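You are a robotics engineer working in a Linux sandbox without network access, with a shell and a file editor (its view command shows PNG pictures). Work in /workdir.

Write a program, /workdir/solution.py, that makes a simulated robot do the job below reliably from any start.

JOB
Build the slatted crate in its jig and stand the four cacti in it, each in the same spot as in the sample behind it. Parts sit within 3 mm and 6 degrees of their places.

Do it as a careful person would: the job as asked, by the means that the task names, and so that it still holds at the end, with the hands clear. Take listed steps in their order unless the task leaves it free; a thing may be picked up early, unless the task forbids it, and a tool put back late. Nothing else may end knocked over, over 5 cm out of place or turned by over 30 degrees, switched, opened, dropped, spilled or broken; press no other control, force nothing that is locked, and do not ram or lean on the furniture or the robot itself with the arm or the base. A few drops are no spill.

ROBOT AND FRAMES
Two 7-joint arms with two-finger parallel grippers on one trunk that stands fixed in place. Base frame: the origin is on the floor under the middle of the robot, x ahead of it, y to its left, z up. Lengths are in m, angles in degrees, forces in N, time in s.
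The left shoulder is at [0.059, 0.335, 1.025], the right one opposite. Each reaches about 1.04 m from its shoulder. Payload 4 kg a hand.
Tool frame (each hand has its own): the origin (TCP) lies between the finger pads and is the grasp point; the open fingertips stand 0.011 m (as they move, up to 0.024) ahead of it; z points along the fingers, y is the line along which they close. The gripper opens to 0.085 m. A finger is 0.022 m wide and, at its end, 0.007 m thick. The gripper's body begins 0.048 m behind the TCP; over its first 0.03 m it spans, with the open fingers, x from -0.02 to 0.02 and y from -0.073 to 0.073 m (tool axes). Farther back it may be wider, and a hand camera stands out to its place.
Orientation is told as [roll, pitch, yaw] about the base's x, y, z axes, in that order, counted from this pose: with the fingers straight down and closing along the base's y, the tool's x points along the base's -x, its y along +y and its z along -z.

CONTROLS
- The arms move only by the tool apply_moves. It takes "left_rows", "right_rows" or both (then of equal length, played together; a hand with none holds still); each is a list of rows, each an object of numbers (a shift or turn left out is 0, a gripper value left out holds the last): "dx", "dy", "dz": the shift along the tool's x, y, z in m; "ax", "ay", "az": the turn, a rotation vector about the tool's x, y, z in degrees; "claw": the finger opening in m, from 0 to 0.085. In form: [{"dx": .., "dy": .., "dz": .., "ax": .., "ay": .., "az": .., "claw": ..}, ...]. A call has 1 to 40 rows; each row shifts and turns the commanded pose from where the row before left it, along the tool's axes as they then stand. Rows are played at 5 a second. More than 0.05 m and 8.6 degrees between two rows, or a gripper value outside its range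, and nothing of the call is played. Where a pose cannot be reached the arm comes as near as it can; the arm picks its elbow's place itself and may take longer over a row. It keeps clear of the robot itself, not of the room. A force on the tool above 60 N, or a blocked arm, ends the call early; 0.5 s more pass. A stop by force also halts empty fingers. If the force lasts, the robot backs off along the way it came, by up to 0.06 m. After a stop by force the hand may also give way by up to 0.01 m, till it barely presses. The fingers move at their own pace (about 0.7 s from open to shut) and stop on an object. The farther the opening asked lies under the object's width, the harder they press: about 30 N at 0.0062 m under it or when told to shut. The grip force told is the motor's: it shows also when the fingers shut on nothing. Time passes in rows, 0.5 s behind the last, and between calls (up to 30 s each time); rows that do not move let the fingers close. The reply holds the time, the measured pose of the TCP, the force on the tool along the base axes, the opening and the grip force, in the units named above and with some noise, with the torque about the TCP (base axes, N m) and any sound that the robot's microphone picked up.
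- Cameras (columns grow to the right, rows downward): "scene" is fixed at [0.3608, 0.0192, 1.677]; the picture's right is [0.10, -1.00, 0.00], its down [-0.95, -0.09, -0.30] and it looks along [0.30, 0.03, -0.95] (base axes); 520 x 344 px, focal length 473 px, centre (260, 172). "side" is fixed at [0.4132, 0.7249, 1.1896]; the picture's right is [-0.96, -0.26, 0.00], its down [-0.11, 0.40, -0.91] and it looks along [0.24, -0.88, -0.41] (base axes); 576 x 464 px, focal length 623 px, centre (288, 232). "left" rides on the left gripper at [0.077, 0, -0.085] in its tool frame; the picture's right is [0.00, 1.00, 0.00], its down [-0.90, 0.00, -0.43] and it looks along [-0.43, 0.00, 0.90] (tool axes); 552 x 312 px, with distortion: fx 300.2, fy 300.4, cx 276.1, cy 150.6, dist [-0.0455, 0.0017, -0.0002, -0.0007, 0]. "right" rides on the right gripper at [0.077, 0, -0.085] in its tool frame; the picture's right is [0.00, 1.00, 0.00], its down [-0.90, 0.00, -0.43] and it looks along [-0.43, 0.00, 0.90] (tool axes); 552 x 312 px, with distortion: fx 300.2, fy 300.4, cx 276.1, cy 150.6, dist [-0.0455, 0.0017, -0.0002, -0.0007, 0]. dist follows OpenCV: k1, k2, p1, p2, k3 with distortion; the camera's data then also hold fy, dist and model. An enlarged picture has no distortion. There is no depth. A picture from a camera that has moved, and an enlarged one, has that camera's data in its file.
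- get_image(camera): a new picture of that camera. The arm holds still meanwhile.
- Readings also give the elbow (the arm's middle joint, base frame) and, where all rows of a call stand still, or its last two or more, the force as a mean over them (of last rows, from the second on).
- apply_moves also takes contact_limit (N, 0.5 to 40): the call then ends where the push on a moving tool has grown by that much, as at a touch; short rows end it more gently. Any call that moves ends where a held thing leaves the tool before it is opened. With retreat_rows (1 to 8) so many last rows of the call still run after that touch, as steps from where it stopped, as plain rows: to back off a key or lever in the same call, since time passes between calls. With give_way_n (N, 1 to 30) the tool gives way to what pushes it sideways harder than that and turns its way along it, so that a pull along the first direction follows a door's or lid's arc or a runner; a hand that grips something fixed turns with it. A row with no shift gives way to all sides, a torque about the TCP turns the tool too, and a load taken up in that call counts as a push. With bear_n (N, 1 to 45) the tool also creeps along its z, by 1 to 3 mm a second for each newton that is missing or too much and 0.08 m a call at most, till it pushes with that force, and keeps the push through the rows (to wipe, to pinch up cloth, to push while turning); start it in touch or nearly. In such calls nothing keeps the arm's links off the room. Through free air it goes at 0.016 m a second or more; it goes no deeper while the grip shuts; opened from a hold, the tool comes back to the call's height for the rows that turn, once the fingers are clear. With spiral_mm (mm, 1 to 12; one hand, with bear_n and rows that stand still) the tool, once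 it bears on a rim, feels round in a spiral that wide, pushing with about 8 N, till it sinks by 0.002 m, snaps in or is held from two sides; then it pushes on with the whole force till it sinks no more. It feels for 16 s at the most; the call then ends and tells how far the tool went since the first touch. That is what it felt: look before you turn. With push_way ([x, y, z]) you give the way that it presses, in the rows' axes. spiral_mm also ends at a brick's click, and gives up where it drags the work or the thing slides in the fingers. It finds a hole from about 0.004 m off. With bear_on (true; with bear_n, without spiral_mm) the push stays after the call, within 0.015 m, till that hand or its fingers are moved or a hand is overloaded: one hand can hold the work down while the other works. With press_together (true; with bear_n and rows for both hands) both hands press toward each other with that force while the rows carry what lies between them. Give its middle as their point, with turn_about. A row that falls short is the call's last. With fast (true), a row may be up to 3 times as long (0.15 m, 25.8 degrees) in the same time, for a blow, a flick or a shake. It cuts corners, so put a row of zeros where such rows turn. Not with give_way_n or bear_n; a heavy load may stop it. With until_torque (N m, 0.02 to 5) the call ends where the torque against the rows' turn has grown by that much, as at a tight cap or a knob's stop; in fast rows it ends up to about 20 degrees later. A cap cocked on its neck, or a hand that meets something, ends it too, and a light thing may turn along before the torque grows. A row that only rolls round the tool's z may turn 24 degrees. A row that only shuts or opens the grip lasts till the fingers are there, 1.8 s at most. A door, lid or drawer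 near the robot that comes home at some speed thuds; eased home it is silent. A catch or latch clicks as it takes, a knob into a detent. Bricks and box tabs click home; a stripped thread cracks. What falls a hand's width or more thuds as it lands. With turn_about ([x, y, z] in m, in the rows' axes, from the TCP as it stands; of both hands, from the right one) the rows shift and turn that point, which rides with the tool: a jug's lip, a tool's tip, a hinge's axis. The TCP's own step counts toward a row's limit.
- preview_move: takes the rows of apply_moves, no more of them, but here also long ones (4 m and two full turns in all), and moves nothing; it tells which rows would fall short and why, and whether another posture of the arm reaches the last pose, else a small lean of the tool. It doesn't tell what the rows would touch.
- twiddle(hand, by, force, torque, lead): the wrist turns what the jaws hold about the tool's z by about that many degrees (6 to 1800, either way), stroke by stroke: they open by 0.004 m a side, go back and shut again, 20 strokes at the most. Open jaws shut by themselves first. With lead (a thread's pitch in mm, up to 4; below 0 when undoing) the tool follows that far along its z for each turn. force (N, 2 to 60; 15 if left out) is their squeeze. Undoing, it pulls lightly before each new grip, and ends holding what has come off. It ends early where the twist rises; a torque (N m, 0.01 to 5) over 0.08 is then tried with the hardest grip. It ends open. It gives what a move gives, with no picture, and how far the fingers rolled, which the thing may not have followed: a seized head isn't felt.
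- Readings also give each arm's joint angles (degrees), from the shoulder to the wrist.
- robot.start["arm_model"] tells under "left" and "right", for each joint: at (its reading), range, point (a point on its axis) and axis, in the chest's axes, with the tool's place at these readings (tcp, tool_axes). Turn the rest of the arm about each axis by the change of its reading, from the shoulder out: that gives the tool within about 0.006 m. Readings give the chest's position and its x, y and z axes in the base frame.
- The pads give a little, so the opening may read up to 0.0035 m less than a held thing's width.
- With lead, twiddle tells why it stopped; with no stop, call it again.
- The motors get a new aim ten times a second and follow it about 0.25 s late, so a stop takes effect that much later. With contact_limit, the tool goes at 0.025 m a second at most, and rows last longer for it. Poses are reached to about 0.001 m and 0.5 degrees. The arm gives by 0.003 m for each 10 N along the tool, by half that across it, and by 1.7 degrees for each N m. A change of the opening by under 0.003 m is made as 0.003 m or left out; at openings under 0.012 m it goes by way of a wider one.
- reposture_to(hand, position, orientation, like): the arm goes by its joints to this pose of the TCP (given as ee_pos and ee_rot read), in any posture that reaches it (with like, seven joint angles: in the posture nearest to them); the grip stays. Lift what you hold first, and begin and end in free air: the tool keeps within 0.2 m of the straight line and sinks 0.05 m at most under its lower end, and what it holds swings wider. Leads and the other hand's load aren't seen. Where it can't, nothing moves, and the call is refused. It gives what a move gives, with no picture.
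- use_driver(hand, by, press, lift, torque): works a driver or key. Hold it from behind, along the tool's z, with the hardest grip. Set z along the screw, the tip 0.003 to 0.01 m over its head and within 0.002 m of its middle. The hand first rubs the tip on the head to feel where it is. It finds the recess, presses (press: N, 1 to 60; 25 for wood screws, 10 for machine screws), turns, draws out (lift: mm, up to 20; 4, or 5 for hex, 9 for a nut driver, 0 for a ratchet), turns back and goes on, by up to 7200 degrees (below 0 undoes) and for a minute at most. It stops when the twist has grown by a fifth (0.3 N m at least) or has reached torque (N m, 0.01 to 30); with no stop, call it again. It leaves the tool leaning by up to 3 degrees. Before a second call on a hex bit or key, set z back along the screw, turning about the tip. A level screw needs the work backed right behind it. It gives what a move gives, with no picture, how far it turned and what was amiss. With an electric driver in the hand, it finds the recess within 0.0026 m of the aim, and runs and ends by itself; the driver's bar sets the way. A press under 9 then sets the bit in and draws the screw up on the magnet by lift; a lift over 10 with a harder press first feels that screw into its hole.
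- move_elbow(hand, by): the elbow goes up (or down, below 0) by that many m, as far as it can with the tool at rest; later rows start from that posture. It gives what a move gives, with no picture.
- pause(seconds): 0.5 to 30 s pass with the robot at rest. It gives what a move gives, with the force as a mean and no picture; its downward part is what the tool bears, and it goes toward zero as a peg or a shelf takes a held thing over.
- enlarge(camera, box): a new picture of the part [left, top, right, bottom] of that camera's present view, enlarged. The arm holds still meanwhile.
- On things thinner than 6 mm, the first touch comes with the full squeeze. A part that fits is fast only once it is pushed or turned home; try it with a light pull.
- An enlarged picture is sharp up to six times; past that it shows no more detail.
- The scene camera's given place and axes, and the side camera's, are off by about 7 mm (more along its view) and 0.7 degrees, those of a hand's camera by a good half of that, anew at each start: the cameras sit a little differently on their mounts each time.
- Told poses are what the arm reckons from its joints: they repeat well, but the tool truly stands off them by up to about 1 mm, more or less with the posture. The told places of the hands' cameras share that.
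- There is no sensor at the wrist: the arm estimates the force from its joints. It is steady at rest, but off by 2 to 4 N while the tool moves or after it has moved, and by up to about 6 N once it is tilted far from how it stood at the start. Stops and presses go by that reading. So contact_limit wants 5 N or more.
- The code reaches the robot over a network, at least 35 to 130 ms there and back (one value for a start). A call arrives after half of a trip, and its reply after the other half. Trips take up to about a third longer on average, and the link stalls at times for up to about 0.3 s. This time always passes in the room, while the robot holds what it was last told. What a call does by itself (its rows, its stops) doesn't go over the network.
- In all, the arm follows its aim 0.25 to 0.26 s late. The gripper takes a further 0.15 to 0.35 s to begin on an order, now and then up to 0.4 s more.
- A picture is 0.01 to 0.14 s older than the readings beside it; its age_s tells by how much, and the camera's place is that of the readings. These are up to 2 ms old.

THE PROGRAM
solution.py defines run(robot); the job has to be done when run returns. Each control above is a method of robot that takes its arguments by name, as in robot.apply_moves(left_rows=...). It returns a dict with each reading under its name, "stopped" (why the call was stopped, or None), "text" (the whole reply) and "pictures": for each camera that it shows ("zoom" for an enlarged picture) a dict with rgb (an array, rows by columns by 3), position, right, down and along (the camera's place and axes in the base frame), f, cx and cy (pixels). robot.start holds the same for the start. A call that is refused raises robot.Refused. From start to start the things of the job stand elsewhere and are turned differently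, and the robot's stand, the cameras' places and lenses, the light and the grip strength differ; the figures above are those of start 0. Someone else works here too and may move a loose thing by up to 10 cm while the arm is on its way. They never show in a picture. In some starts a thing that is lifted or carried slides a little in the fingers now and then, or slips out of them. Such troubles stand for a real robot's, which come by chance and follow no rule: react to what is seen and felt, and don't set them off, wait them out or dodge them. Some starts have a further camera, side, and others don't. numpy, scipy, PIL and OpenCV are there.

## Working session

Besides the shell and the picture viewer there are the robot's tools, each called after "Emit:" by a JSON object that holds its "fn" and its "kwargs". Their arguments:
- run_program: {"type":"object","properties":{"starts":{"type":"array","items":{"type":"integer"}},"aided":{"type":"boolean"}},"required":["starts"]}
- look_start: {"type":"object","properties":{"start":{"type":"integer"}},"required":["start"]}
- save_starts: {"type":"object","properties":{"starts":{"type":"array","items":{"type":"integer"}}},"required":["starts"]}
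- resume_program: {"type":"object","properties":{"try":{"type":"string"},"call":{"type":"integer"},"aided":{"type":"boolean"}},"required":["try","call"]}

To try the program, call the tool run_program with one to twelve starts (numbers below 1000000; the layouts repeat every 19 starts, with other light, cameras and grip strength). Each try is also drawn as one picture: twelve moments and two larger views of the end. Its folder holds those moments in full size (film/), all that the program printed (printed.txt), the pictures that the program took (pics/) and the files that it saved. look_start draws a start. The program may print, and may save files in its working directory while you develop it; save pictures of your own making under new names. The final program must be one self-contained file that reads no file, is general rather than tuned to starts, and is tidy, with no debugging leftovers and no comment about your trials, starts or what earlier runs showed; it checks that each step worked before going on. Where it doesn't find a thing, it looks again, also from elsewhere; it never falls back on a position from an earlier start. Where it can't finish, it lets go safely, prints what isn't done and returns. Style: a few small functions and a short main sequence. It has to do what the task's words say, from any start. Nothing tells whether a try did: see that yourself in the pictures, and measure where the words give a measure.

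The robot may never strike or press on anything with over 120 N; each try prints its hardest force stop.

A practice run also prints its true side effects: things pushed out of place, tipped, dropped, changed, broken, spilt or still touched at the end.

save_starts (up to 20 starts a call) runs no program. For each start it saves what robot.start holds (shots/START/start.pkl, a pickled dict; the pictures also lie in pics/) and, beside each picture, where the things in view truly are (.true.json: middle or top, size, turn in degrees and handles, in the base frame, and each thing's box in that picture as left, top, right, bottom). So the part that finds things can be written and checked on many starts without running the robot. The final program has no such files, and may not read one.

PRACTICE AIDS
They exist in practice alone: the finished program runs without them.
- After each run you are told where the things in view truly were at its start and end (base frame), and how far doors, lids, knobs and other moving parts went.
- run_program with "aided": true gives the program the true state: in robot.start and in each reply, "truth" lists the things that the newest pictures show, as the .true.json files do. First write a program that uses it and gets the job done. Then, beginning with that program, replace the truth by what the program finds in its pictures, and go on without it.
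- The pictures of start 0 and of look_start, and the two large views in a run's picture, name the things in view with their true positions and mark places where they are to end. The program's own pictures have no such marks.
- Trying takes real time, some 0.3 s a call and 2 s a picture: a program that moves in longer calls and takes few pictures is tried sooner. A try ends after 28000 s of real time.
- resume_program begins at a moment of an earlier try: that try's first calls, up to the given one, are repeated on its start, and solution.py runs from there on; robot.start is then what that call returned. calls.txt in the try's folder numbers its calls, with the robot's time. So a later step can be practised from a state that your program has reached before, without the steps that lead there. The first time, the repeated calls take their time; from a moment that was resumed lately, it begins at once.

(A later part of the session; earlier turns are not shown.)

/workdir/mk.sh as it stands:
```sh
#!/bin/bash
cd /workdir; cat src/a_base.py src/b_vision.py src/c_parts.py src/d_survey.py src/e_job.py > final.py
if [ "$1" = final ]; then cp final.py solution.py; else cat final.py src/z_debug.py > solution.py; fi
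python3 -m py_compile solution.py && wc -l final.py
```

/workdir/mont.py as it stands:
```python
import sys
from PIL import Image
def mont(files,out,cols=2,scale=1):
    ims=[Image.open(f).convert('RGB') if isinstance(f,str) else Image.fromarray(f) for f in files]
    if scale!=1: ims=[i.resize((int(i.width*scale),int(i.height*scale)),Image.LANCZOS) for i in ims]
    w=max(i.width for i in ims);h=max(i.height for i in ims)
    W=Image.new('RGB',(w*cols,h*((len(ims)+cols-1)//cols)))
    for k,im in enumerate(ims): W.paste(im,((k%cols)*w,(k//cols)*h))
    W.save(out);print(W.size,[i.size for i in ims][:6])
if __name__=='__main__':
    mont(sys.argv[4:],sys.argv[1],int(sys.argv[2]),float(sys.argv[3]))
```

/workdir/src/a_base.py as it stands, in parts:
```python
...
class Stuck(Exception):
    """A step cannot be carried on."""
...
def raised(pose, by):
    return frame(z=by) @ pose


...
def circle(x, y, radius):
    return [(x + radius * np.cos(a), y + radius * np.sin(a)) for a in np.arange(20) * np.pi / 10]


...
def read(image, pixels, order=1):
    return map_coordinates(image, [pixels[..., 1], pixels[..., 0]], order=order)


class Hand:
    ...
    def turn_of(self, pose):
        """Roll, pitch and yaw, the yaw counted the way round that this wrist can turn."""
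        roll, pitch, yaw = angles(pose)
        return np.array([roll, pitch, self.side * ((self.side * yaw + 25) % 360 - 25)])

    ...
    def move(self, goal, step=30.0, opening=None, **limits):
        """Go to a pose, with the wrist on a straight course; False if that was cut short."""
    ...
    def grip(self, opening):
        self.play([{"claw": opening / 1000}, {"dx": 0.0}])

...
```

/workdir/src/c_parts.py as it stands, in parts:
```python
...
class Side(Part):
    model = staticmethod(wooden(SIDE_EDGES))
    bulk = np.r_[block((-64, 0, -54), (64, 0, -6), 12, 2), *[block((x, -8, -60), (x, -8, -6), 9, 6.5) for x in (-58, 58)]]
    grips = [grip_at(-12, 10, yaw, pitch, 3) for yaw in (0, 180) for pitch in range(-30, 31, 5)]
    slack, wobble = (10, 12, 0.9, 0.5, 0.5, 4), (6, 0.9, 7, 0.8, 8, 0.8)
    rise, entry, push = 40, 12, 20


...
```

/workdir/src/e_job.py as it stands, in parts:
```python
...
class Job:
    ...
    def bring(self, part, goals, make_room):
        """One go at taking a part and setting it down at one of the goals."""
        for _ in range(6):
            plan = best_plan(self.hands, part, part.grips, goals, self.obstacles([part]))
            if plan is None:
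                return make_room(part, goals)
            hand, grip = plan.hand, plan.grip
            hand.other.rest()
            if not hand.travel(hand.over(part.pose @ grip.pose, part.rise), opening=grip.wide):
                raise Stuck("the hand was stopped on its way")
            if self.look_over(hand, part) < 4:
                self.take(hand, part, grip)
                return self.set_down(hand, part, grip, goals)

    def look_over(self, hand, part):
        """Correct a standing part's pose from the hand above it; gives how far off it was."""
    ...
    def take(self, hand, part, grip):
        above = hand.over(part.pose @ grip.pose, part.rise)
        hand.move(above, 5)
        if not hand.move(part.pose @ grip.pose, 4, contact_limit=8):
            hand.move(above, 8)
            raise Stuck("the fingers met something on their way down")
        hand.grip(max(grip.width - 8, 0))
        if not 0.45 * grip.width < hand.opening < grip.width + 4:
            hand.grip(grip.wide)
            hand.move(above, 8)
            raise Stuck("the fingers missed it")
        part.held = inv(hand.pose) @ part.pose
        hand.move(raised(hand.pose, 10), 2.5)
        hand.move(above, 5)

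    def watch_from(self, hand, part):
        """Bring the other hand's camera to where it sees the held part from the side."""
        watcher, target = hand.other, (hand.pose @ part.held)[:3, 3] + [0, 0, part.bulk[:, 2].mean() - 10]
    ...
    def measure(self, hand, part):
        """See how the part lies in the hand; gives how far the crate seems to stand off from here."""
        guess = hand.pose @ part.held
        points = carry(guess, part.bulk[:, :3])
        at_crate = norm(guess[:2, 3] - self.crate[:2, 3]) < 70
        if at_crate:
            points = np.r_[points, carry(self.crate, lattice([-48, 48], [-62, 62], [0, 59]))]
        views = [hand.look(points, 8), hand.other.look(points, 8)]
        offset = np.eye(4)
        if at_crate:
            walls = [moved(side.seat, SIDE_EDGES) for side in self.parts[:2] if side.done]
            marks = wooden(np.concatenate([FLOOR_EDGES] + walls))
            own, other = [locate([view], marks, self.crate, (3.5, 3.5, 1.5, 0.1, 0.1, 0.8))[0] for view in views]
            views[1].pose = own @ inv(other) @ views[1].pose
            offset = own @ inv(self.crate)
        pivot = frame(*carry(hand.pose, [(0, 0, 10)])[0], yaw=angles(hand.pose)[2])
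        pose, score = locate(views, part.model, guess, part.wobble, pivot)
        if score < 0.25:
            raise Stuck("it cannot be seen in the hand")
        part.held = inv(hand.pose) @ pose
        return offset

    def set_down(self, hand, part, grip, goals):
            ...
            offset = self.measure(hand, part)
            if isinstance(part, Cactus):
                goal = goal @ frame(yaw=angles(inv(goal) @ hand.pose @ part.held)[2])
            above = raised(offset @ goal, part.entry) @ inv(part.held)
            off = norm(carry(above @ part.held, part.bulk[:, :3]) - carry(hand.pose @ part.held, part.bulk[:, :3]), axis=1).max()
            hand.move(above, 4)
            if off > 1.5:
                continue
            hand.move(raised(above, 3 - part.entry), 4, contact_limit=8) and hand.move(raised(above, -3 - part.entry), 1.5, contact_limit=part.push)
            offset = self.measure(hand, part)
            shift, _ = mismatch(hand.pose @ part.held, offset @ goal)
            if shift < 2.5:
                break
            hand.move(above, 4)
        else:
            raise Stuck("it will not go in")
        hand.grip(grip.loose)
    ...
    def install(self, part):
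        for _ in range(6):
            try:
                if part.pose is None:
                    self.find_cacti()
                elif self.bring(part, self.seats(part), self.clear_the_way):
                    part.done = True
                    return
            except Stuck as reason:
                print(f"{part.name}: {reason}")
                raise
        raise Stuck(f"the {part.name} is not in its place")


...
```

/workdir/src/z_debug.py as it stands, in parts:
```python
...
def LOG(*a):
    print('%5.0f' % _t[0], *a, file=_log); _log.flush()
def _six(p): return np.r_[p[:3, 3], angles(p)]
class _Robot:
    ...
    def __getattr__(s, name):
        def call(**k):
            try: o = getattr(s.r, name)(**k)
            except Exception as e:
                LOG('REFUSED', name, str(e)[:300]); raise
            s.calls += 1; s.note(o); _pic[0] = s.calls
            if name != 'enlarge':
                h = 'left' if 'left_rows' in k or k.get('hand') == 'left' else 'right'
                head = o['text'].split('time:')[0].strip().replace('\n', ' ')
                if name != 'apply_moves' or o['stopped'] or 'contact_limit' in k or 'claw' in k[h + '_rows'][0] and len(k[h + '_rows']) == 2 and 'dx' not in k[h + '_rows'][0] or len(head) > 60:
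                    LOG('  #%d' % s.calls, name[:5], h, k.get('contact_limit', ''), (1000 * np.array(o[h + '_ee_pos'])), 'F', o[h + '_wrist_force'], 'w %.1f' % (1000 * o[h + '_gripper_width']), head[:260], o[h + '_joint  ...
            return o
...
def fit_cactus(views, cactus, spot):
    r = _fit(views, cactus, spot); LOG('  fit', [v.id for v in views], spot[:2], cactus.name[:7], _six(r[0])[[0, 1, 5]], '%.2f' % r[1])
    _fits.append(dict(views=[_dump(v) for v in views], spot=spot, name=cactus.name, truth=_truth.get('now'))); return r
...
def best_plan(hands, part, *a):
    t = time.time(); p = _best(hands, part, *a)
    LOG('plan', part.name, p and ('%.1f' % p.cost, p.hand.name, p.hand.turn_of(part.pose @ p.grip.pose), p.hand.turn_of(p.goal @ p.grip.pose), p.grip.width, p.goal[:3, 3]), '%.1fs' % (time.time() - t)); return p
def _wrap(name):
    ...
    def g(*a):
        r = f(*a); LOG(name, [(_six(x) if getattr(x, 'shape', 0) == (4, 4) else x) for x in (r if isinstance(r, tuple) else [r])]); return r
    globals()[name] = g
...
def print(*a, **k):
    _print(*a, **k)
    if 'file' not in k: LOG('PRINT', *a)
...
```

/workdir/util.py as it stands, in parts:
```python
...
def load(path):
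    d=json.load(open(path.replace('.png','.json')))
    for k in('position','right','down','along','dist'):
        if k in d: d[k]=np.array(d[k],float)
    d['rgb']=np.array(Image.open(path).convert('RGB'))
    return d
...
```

```bash
cd /workdir; cut -c1-250 runs/011_start16/log.txt
```

```text
    8 find_fixture [array([672.,  60., 730.,   0.,   0.,   0.]), np.float64(0.7849211043254894)]
   28 calibrate [array([678.1,  60.5, 747.8,  -0. ,  -0. ,  -0.2])]
   54 calibrate [array([678. ,  59.2, 748. ,   0. ,   0. ,  -0.5])]
   70 find_fixture [array([686., 248., 730.,   0.,   0.,   0.]), np.float64(0.7300015884592679)]
   72 find_fixture [array([ 748., -138.,  730.,    0.,    0.,    0.]), np.float64(0.6434900774347663)]
   78   L0 survey [49, 50] marks d [ 2.5  0.8  0.  -0.  -0.  -0.2] 0.73  
   85 read_sample [array([834. , 107.9, 761. ,   0. ,   0. ,   6. ]), ('saguaro', 'column', 'barrel', 'cluster'), np.float64(0.7616874941872426)]
  102   fit [77, 78] [573. 105.] barrel  [578.7 109.1  -0.1] 0.49
  102   fit [77, 78] [573. 105.] cluster [ 576.7  110.1 -177.4] 0.22
  102   fit [77, 78] [573. 105.] column  [573.9 109.1   0.1] 0.13
  102   fit [77, 78] [573. 105.] saguaro [ 571.3  109.4 -106.1] 0.28
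  106   fit [81, 82] [ 585. -210.] barrel  [ 589.6 -213.2    0.1] 0.24
  106   fit [81, 82] [ 585. -210.] cluster [ 580.2 -213.7  -92.5] 0.33
  106   fit [81, 82] [ 585. -210.] column  [ 585.2 -214.8   -1.2] 0.32
  106   fit [81, 82] [ 585. -210.] saguaro [ 583.2 -212.6   -5.9] 0.68
  110   fit [85, 86] [594.  -9.] barrel  [598.3  -6.7  -0.1] 0.22
  110   fit [85, 86] [594.  -9.] cluster [598.8  -6.6  -8.6] 0.65
  110   fit [85, 86] [594.  -9.] column  [600.5  -5.1  -0. ] 0.26
  110   fit [85, 86] [594.  -9.] saguaro [596.4  -7.6  84.6] 0.30
  114   fit [89, 90] [ 630. -126.] barrel  [ 629.9 -122.3   -0.2] 0.17
  114   fit [89, 90] [ 630. -126.] cluster [ 625.1 -124.3  113.7] 0.38
  114   fit [89, 90] [ 630. -126.] column  [ 625.5 -124.6    3.1] 0.62
  114   fit [89, 90] [ 630. -126.] saguaro [ 626.  -123.2  -39.2] 0.19
  124   fit [97, 98] [906. 165.] barrel  [896.5 171.4   0.3] 0.13
  124   fit [97, 98] [906. 165.] cluster [897.6 171.  -16.1] 0.27
  124   fit [97, 98] [906. 165.] column  [901.5 170.1   0.1] 0.05
  124   fit [97, 98] [906. 165.] saguaro [898.9 166.1  -7.1] 0.05
  128   fit [101, 102] [912. 123.] barrel  [905.5 129.6   0.8] 0.27
  128   fit [101, 102] [912. 123.] cluster [906.8 125.9 151.1] 0.22
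  128   fit [101, 102] [912. 123.] column  [905.4 124.3  -0.4] 0.25
  128   fit [101, 102] [912. 123.] saguaro [ 909.6  125.7 -156.3] 0.11
  131   fit [105, 106] [918. 195.] barrel  [911.6 195.8   2. ] 0.13
  131   fit [105, 106] [918. 195.] cluster [914.2 192.8 177.9] 0.11
  131   fit [105, 106] [918. 195.] column  [917.6 195.3   0. ] 0.04
  131   fit [105, 106] [918. 195.] saguaro [918.4 194.3  45. ] 0.07
  131 plan side ('1.0', 'right', array([  -0. ,    0. , -270.2]), array([  0. ,  -0. , -90.3]), 3, array([628. ,  60.1, 806.9])) 0.0s
  148   L1 look_ov [112] side d [-1.9 -0.8  0.1  0.  -0.  -0.3] 0.99 [ 732.2 -135.2  803.1    0.    -0.   -90.5] true [ 726. -135.  769.] top 803 yaw -90.0 tilt 0
  152   #114 apply right 8 [ 732.4 -135.1  804.9] F [0.7, -1.7, 1.9] w 14.4  
  154   #115 apply right  [ 732.6 -135.1  804.9] F [1.5, -1.5, 2.0] w 2.8  
  157 plan side ('0.9', 'right', array([  -0. ,   -0.1, -271.1]), array([  0. ,  -0. , -90.3]), 3, array([628. ,  60.1, 806.9])) 0.0s
  172   L2 measure [124] marks d [ 0.7 -1.1  0.1  0.   0.  -0.2] 0.79  
  172   L3 measure [125] marks d [-0.1  0.8  0.5 -0.  -0.   0.2] 0.30  
  172   L4 measure [124, 125] side d [ 0.1  0.3 -0.5  0.1  0.  -0.4] 0.88 [628.8  60.3 818.1  -0.2   0.1  89.2] true [635.  61. 785.] top 819 yaw 90.0 tilt 0
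  175   #127 apply right 8 [628.1  59.3 811.2] F [0.3, -1.8, 0.3] w 2.8  
  176   #128 apply right 20 [628.1  59.6 808.7] F [-0.2, -3.4, 6.8] w 2.8  
  176   L5 measure [129] marks d [ 1.  -1.   0.1 -0.   0.   0.1] 0.79  
  176   L6 measure [130] marks d [ 0.7  1.4  0.4 -0.  -0.   0.3] 0.34  
  176   L7 measure [129, 130] side d [ 0.7 -0.1 -0.1  0.1 -0.3 -0.2] 0.83 [628.6  59.  806.3  -0.1   0.4  89.4] true [635.  60. 773.] top 807 yaw 90.0 tilt 0
  178   #131 apply right  [628.   59.4 808.5] F [1.2, -2.6, 2.1] w 12.8  
  184 plan side ('3.1', 'right', array([  0. ,  30. , -90.2]), array([  0. ,  30. , -90.3]), 3, array([728. ,  59.6, 806.9])) 0.0s
  191   L8 look_ov [138] side d [-1.1  0.4  0.   0.  -0.  -0.2] 0.99 [ 781.4 -136.2  803.     0.    -0.   -90.4] true [ 774. -135.  769.] top 803 yaw -90.0 tilt 0
  195   #140 apply right 8 [ 781.2 -143.3  803.8] F [1.3, -2.0, 0.2] w 12.8  
  196   #141 apply right  [ 781.1 -143.4  804.1] F [1.5, -3.7, 2.2] w 2.8  
  200 plan side ('1.8', 'right', array([  0.3,  29.5, -89.9]), array([  0. ,  30. , -90.3]), 3, array([728. ,  59.6, 806.9])) 0.0s
  212   L9 measure [150] marks d [ 1.  -0.4  0.6  0.   0.   0.3] 0.60  
  212   L10 measure [151] marks d [-0.2  1.2 -0.8  0.  -0.   0.5] 0.70  
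  212   L11 measure [150, 151] side d [ 0.5  0.7  1.2 -0.1 -0.  -0.5] 0.95 [729.6  59.  820.5   0.   -0.1 -90.6] true [722.  60. 785.] top 819 yaw -90.0 tilt 0
  213   L12 measure [153] marks d [ 0.9 -0.2  0.8  0.   0.   0.2] 0.63  
  213   L13 measure [154] marks d [-0.2  1.2 -0.9  0.  -0.   0.5] 0.69  
  213   L14 measure [153, 154] side d [-0.1 -0.1  0.3 -0.   0.   0. ] 0.96 [728.2  59.5 819.8   0.   -0.1 -90.1] true [721.  61. 784.] top 818 yaw -90.0 tilt 0
  216   #156 apply right 8 [728.5  52.4 809.9] F [0.7, -2.0, 3.7] w 3.2  
  217   #157 apply right 20 [729.1  52.1 808.9] F [-1.3, -3.1, 7.2] w 3.2  
  217   L15 measure [158] marks d [ 0.7 -0.1  0.6  0.   0.   0.3] 0.60  
  217   L16 measure [159] marks d [-0.3  1.1 -0.8 -0.  -0.   0.5] 0.61  
  217   L17 measure [158, 159] side d [-0.  -0.1 -0.2 -0.  -0.3  0. ] 0.97 [729.8  59.  809.2   0.2   0.2 -90.2] true [723.  60. 774.] top 809 yaw -90.0 tilt 1
  219   #160 apply right  [728.9  52.  808.8] F [0.5, -2.5, 0.9] w 12.8  
  224 plan end slat ('0.0', 'left', array([  0.,   6., 180.]), array([  0. ,   6. , 179.7]), 3, array([677.7,   1.9, 757.4])) 0.0s
  239   L18 look_ov [169] end slat d [-2.4 -2.5  0.1 -0.   0.  -0.2] 0.94 [626.6 209.5 744.6  -0.    0.   -0.2] true [626. 209. 744.] top 754 yaw -90.0 tilt 0
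  243   #171 apply left 8 [626.2 209.1 768.6] F [1.5, 0.8, 0.1] w 14.0  
  244   #172 apply left  [626.3 209.1 768.7] F [1.5, 0.8, 0.2] w 2.8  
  247   #174 apply left  [626.9 209.7 798.7] F [1.3, 0.7, -1.3] w 0.0  
  247 plan end slat ('0.0', 'left', array([  0. ,   6. , 179.8]), array([  0. ,   6. , 179.7]), 3, array([677.7,   1.9, 757.4])) 0.0s
  263   L19 measure [181] marks d [1.7 0.5 0.2 0.  0.1 0.6] 0.69  
  263   L20 measure [182] marks d [ 0.7 -2.9  1.7 -0.   0.   0. ] 0.58  
  263   L21 measure [181, 182] end slat d [ 3.9  0.7  1.7  0.   1.4 -0.4] 0.23 [674.    1.4 822.5   0.1  -1.3  -1. ] true [626. 209. 745.] top 754 yaw -90.0 tilt 0
  263 PRINT end slat: it cannot be seen in the hand
  263 PRINT Not done: it cannot be seen in the hand
  280 real time 245
```

```bash
cd /workdir; cat > show.py <<'E'
import sys,pickle,glob,cv2,numpy as np
from PIL import Image
from mont import mont
d=glob.glob(f'runs/{sys.argv[1]}*')[0];R=pickle.load(open(d+'/rec.pkl','rb'))['rec']
k=float(sys.argv[2]);cols=int(sys.argv[3]);ims=[]
def pic(i):
    im=np.array(Image.open(f'{d}/pics/{i:03d}_zoom.png').convert('RGB'));return cv2.resize(im,None,fx=k,fy=k,interpolation=cv2.INTER_CUBIC)
for a in sys.argv[4:]:
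    if a[0]=='p': ims.append(pic(int(a[1:])));continue
    ids=[int(x) for x in a.split('+')]
    for v in R[ids[0]]['views']:
        im=pic(v['id'])
        for n,j in enumerate(ids):
          for i,px in R[j]['traces']:
            if i==v['id']:
                for u,w in(px+.5)*k-.5: cv2.circle(im,(int(u*8),int(w*8)),5,[(255,0,0),(0,80,255),(0,80,255)][n],-1,cv2.LINE_AA,3)
        ims.append(im)
mont(ims,'v/a.png',cols,1)
E
python3 show.py 011 1.2 2 4+2+3 17+15+16 18 p181
```

```text
Traceback (most recent call last):
  File "/workdir/show.py", line 12, in <module>
    im=pic(v['id'])
  File "/workdir/show.py", line 7, in pic
    im=np.array(Image.open(f'{d}/pics/{i:03d}_zoom.png').convert('RGB'));return cv2.resize(im,None,fx=k,fy=k,interpolation=cv2.INTER_CUBIC)
                ~~~~~~~~~~^^^^^^^^^^^^^^^^^^^^^^^^^^^^^^
FileNotFoundError: [Errno 2] No such file or directory: 'runs/011_start16/pics/124_zoom.png'
```

View /workdir/v/a.png

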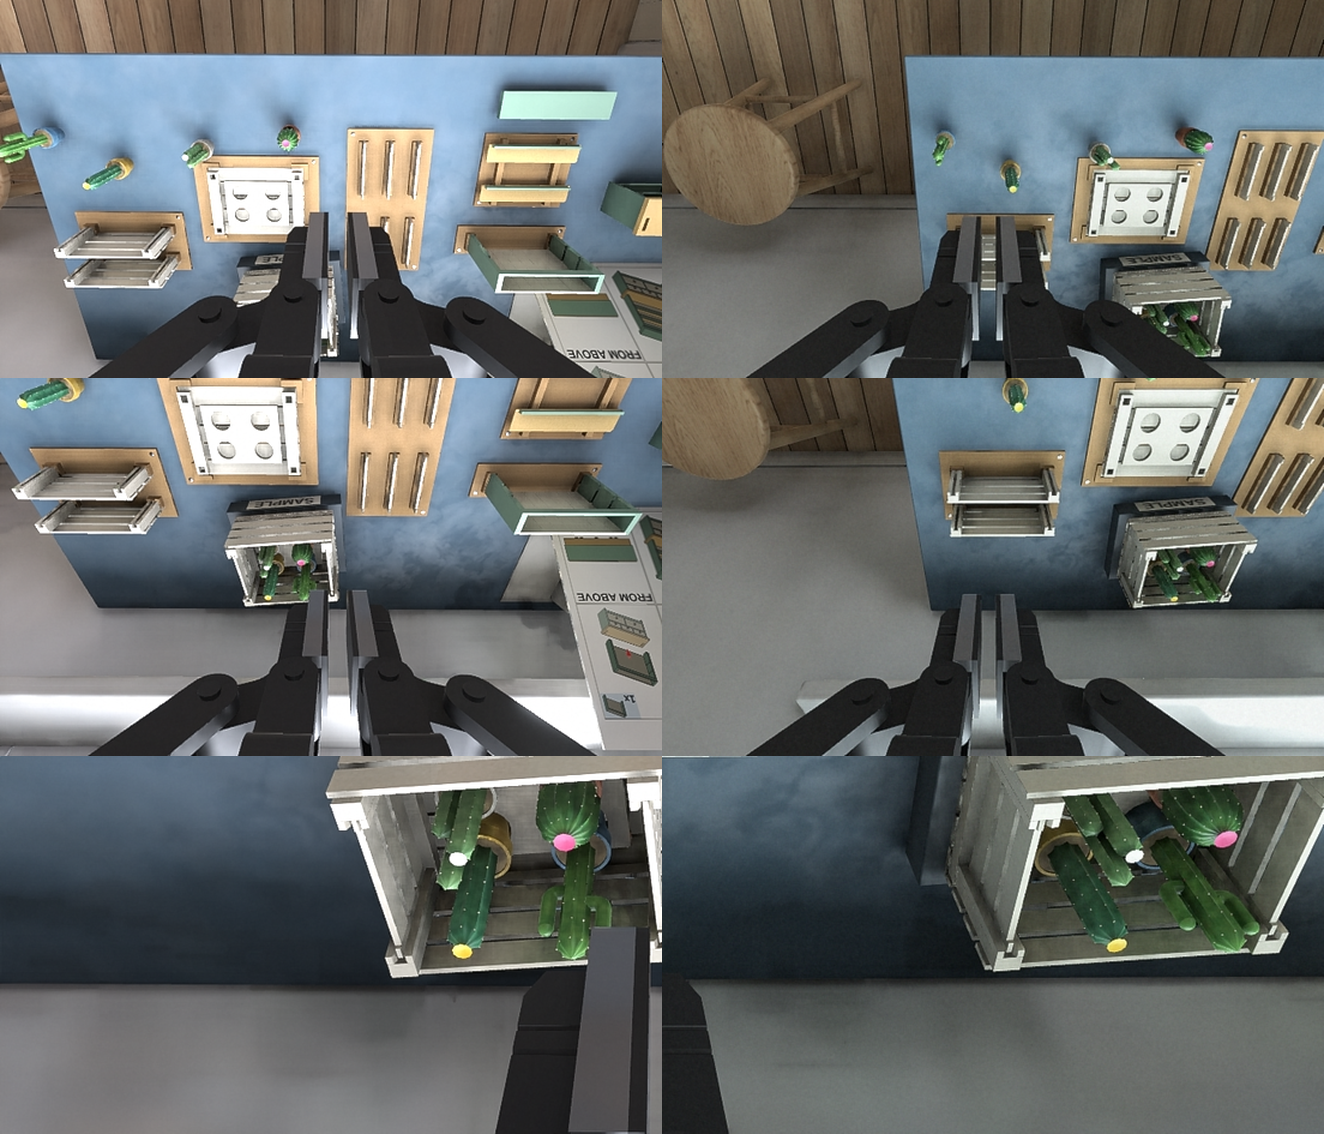

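```bash
cd /workdir; ls runs/011_start16/pics/*.png | xargs -n1 basename | tr '\n' ' '; sed -n 170,178p runs/011_start16/calls.txt; du -sh runs; df -h /workdir | tail -1
```

```text
000_left.png 000_right.png 000_scene.png 000_side.png 008_zoom.png 009_zoom.png 014_zoom.png 017_zoom.png 020_zoom.png 022_zoom.png 028_zoom.png 031_zoom.png 034_zoom.png 036_zoom.png 048_zoom.png 049_zoom.png 053_zoom.png 054_zoom.png 062_zoom.png 063_zoom.png 071_zoom.png 072_zoom.png 075_zoom.png 076_zoom.png 085_zoom.png 086_zoom.png 094_zoom.png 095_zoom.png 099_zoom.png 100_zoom.png 103_zoom.png 104_zoom.png 108_zoom.png 109_zoom.png 117_zoom.png 118_zoom.png 122_zoom.png 123_zoom.png 126_zoom.png 127_zoom.png 135_zoom.png 149_zoom.png 150_zoom.png 155_zoom.png 156_zoom.png 165_zoom.png 179_zoom.png 180_zoom.png 182_zoom.png 183_zoom.png 187_zoom.png 188_zoom.png 200_zoom.png 214_zoom.png 215_zoom.png 170 240.3 s apply_moves
171 242.7 s apply_moves
172 244.0 s apply_moves
173 245.8 s apply_moves
174 247.2 s apply_moves
175 249.3 s apply_moves
176 251.7 s apply_moves
177 253.2 s apply_moves
178 254.2 s apply_moves
185M	runs
/dev/vda        252G  1.6G   80G   2% /
```

```bash
cd /workdir; python3 - <<'E'
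s=open('show.py').read()
s=s.replace("def pic(i):\n    im=np.array(Image.open(f'{d}/pics/{i:03d}_zoom.png')","Z=dict(zip([int(l.split()[0]) for l in open(d+'/calls.txt') if 'enlarge' in l],sorted(glob.glob(d+'/pics/*_zoom.png'),key=lambda f:int(f.split('/')[-1].split('_')[0]))))\ndef pic(i):\n    im=np.array(Image.open(Z[i])")
open('show.py','w').write(s)
E
python3 show.py 011 1.2 2 4+2+3 17+15+16 18 p181
```

```text
(1324, 1134) [(662, 378), (662, 378), (662, 378), (662, 378), (662, 378), (662, 378)]
```

View /workdir/v/a.png

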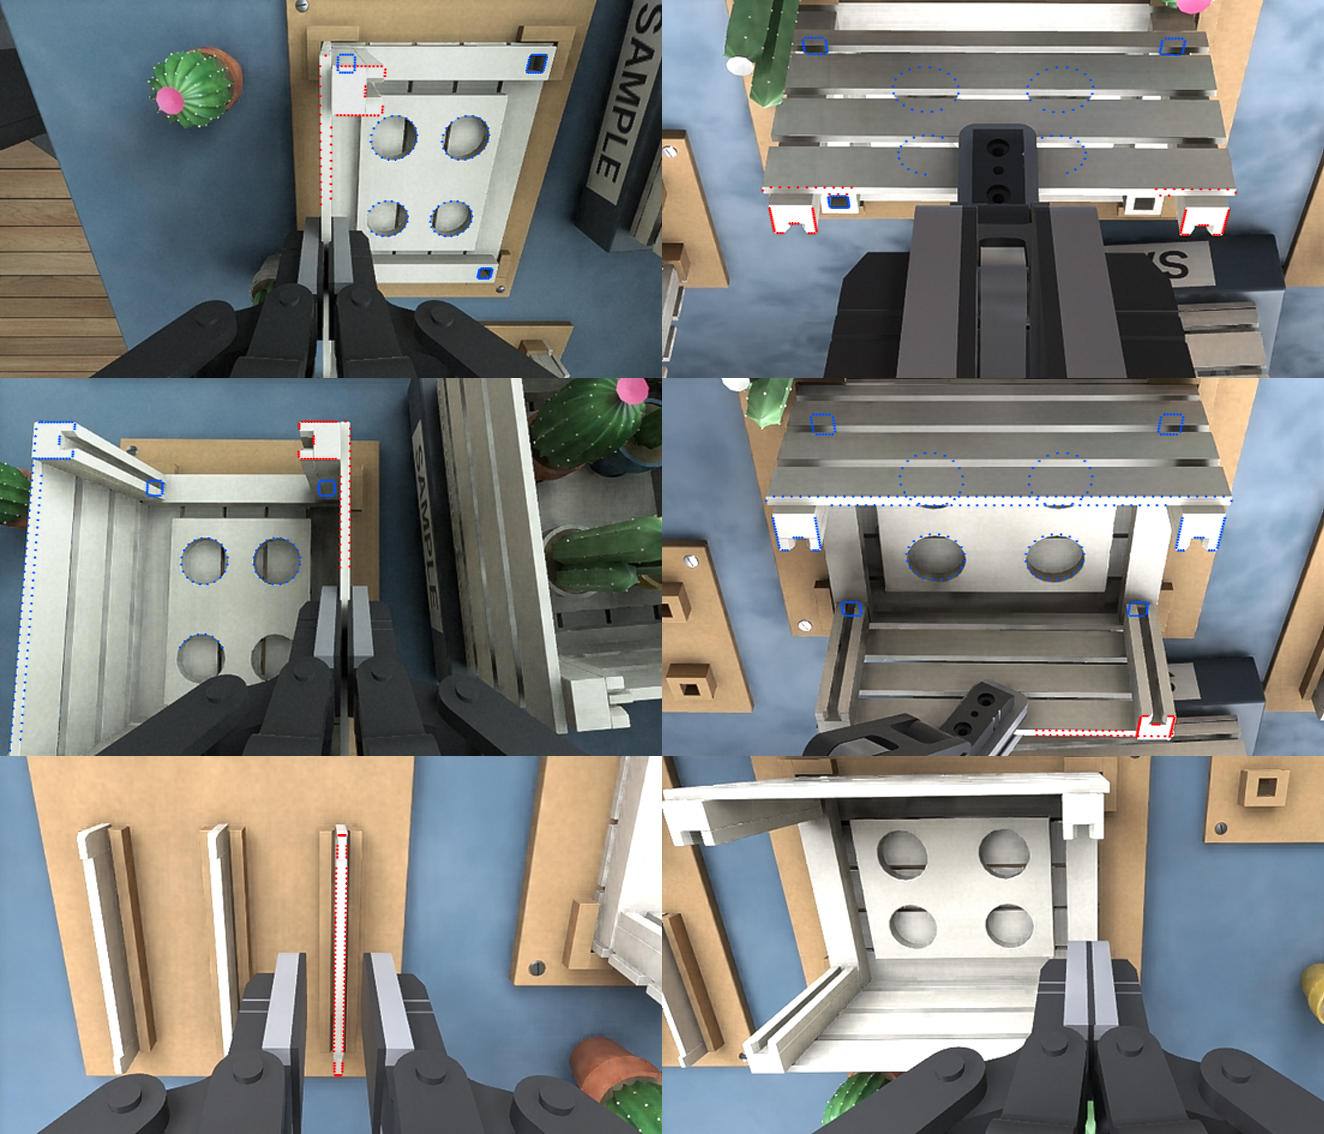

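```bash
cd /workdir; python3 - <<'E'
s=open('src/z_debug.py').read()
a=s.index("                head = o['text']");b=s.index("            return o\n")
s=s[:a]+'''                head = ' | '.join(l for l in o['text'].split('\\n') if l.strip() and not l.startswith(('time', 'left_', 'right_', 'chest')))
                if name != 'apply_moves' or o['stopped'] or 'contact_limit' in k or 'claw' in k[h + '_rows'][0] and 'dx' not in k[h + '_rows'][0] or len(head) > 60:
                    LOG('  #%d' % s.calls, name[:5], h[0], k.get('contact_limit', ''), (1000 * np.array(o[h + '_ee_pos'])), 'F', o[h + '_wrist_force'], 'w %.1f' % (1000 * o[h + '_gripper_width']), 'g', o[h + '_grasp_force'], o['stopped'] or '', head[:400], o[h + '_joint angles'] if 'reach' in head else '')
'''+s[b:]
s=s.replace("LOG('  fit', [v.id for v in views], spot[:2], cactus.name[:7], _six(r[0])[[0, 1, 5]], '%.2f' % r[1])","r[1] > 0.33 and LOG('  fit', [v.id for v in views], spot[:2], cactus.name[:7], _six(r[0])[[0, 1, 5]], '%.2f' % r[1])")
s=s.replace("p and ('%.1f' % p.cost, p.hand.name, p.hand.turn_of(part.pose @ p.grip.pose), p.hand.turn_of(p.goal @ p.grip.pose), p.grip.width, p.goal[:3, 3])","*(('%.1f' % p.cost, p.hand.name, p.hand.turn_of(part.pose @ p.grip.pose), p.hand.turn_of(p.goal @ p.grip.pose), p.grip.width, p.goal[:3, 3]) if p else [None])")
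s=s.replace("r = f(*a); LOG(name, [","r = f(*a); LOG(name, *[")
open('src/z_debug.py','w').write(s)
s=open('src/e_job.py').read()
s=s.replace('''        hand.move(raised(hand.pose, 10), 2.5)
        hand.move(above, 5)
''','''        hand.move(raised(hand.pose, 10), 2.5)
        hand.move(above, 5)
        if hand.opening < 0.45 * grip.width:
            raise Stuck("it slipped out of the fingers")
''')
s=s.replace('''                print(f"{part.name}: {reason}")
                raise
''','''                print(f"{part.name}: {reason}")
''')
s=s.replace("hand.move(raised(above, -3 - part.entry), 1.5, contact_limit=part.push)","hand.move(raised(above, -part.push / 2 - part.entry), 1.5, contact_limit=part.push)")
s=s.replace('''            if self.look_over(hand, part) < 4:''','''            if hand.opening < grip.wide - 3:
                hand.grip(grip.wide)
            if self.look_over(hand, part) < 4:''')
open('src/e_job.py','w').write(s)
s=open('src/c_parts.py').read()
s=s.replace('rise, entry, push = 40, 12, 20','rise, entry, push = 40, 12, 28')
open('src/c_parts.py','w').write(s)
E
./mk.sh
```

```text
926 final.py
```

Emit:
{"fn": "run_program", "kwargs": {"starts": [16], "aided": true}}

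```text
start 16: the program ran to its end; ended at 397 s after 300 calls; force stops 0; side effects: none; picture: runs/012_start16/film.png
truly, at the start (base frame, m): slatted crate side middle [0.726, -0.135, 0.769], turned -90.0 degrees; slatted crate side middle [0.774, -0.135, 0.769], turned -90.0 degrees; eared end slat middle [0.626, 0.281, 0.744], turned -90.0 degrees; eared end slat middle [0.626, 0.245, 0.744], turned -90.0 degrees; eared end slat middle [0.626, 0.209, 0.744], turned -90.0 degrees; eared end slat middle [0.74, 0.281, 0.744], turned -90.0 degrees; eared end slat middle [0.74, 0.245, 0.744], turned -90.0 degrees; eared end slat middle [0.74, 0.209, 0.744], turned -90.0 degrees; big potted barrel cactus middle [0.577, 0.111, 0.76], turned 159.0 degrees; big potted cluster cactus middle [0.597, -0.006, 0.77], turned -15.0 degrees; big potted saguaro cactus middle [0.582, -0.21, 0.777], turned 175.0 degrees; big potted column cactus middle [0.624, -0.123, 0.772], turned -45.0 degrees; crate floor middle [0.678, 0.06, 0.742], turned -90.0 degrees; dresser cornice middle [0.537, 0.45, 0.739], turned -90.0 degrees; dresser shelf middle [0.601, 0.435, 0.748], turned -90.0 degrees; dresser shelf middle [0.659, 0.435, 0.748], turned -90.0 degrees
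truly, at the end (base frame, m): slatted crate side middle [0.632, 0.06, 0.773], turned 90.0 degrees; slatted crate side middle [0.722, 0.06, 0.773], turned -90.0 degrees; eared end slat middle [0.626, 0.281, 0.744], turned -90.0 degrees; eared end slat middle [0.626, 0.245, 0.744], turned -90.0 degrees; eared end slat middle [0.673, 0.036, 0.746], turned 18.0 degrees; eared end slat middle [0.74, 0.281, 0.744], turned -90.0 degrees; eared end slat middle [0.74, 0.245, 0.744], turned -90.0 degrees; eared end slat middle [0.74, 0.209, 0.744], turned -90.0 degrees; big potted barrel cactus middle [0.577, 0.111, 0.76], turned 159.0 degrees; big potted cluster cactus middle [0.597, -0.006, 0.77], turned -15.0 degrees; big potted saguaro cactus middle [0.582, -0.21, 0.777], turned 175.0 degrees; big potted column cactus middle [0.624, -0.123, 0.772], turned -45.0 degrees; dresser cornice middle [0.537, 0.45, 0.739], turned -90.0 degrees; dresser shelf middle [0.601, 0.435, 0.748], turned -90.0 degrees; dresser shelf middle [0.659, 0.435, 0.748], turned -90.0 degrees; plate rack middle [0.74, 0.435, 0.787], turned -90.0 degrees
end slat: it will not go in
end slat: the fingers missed it
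end slat: the fingers missed it
end slat: the fingers missed it
end slat: the fingers missed it
end slat: the fingers missed it
Not done: the end slat is not in its place
```

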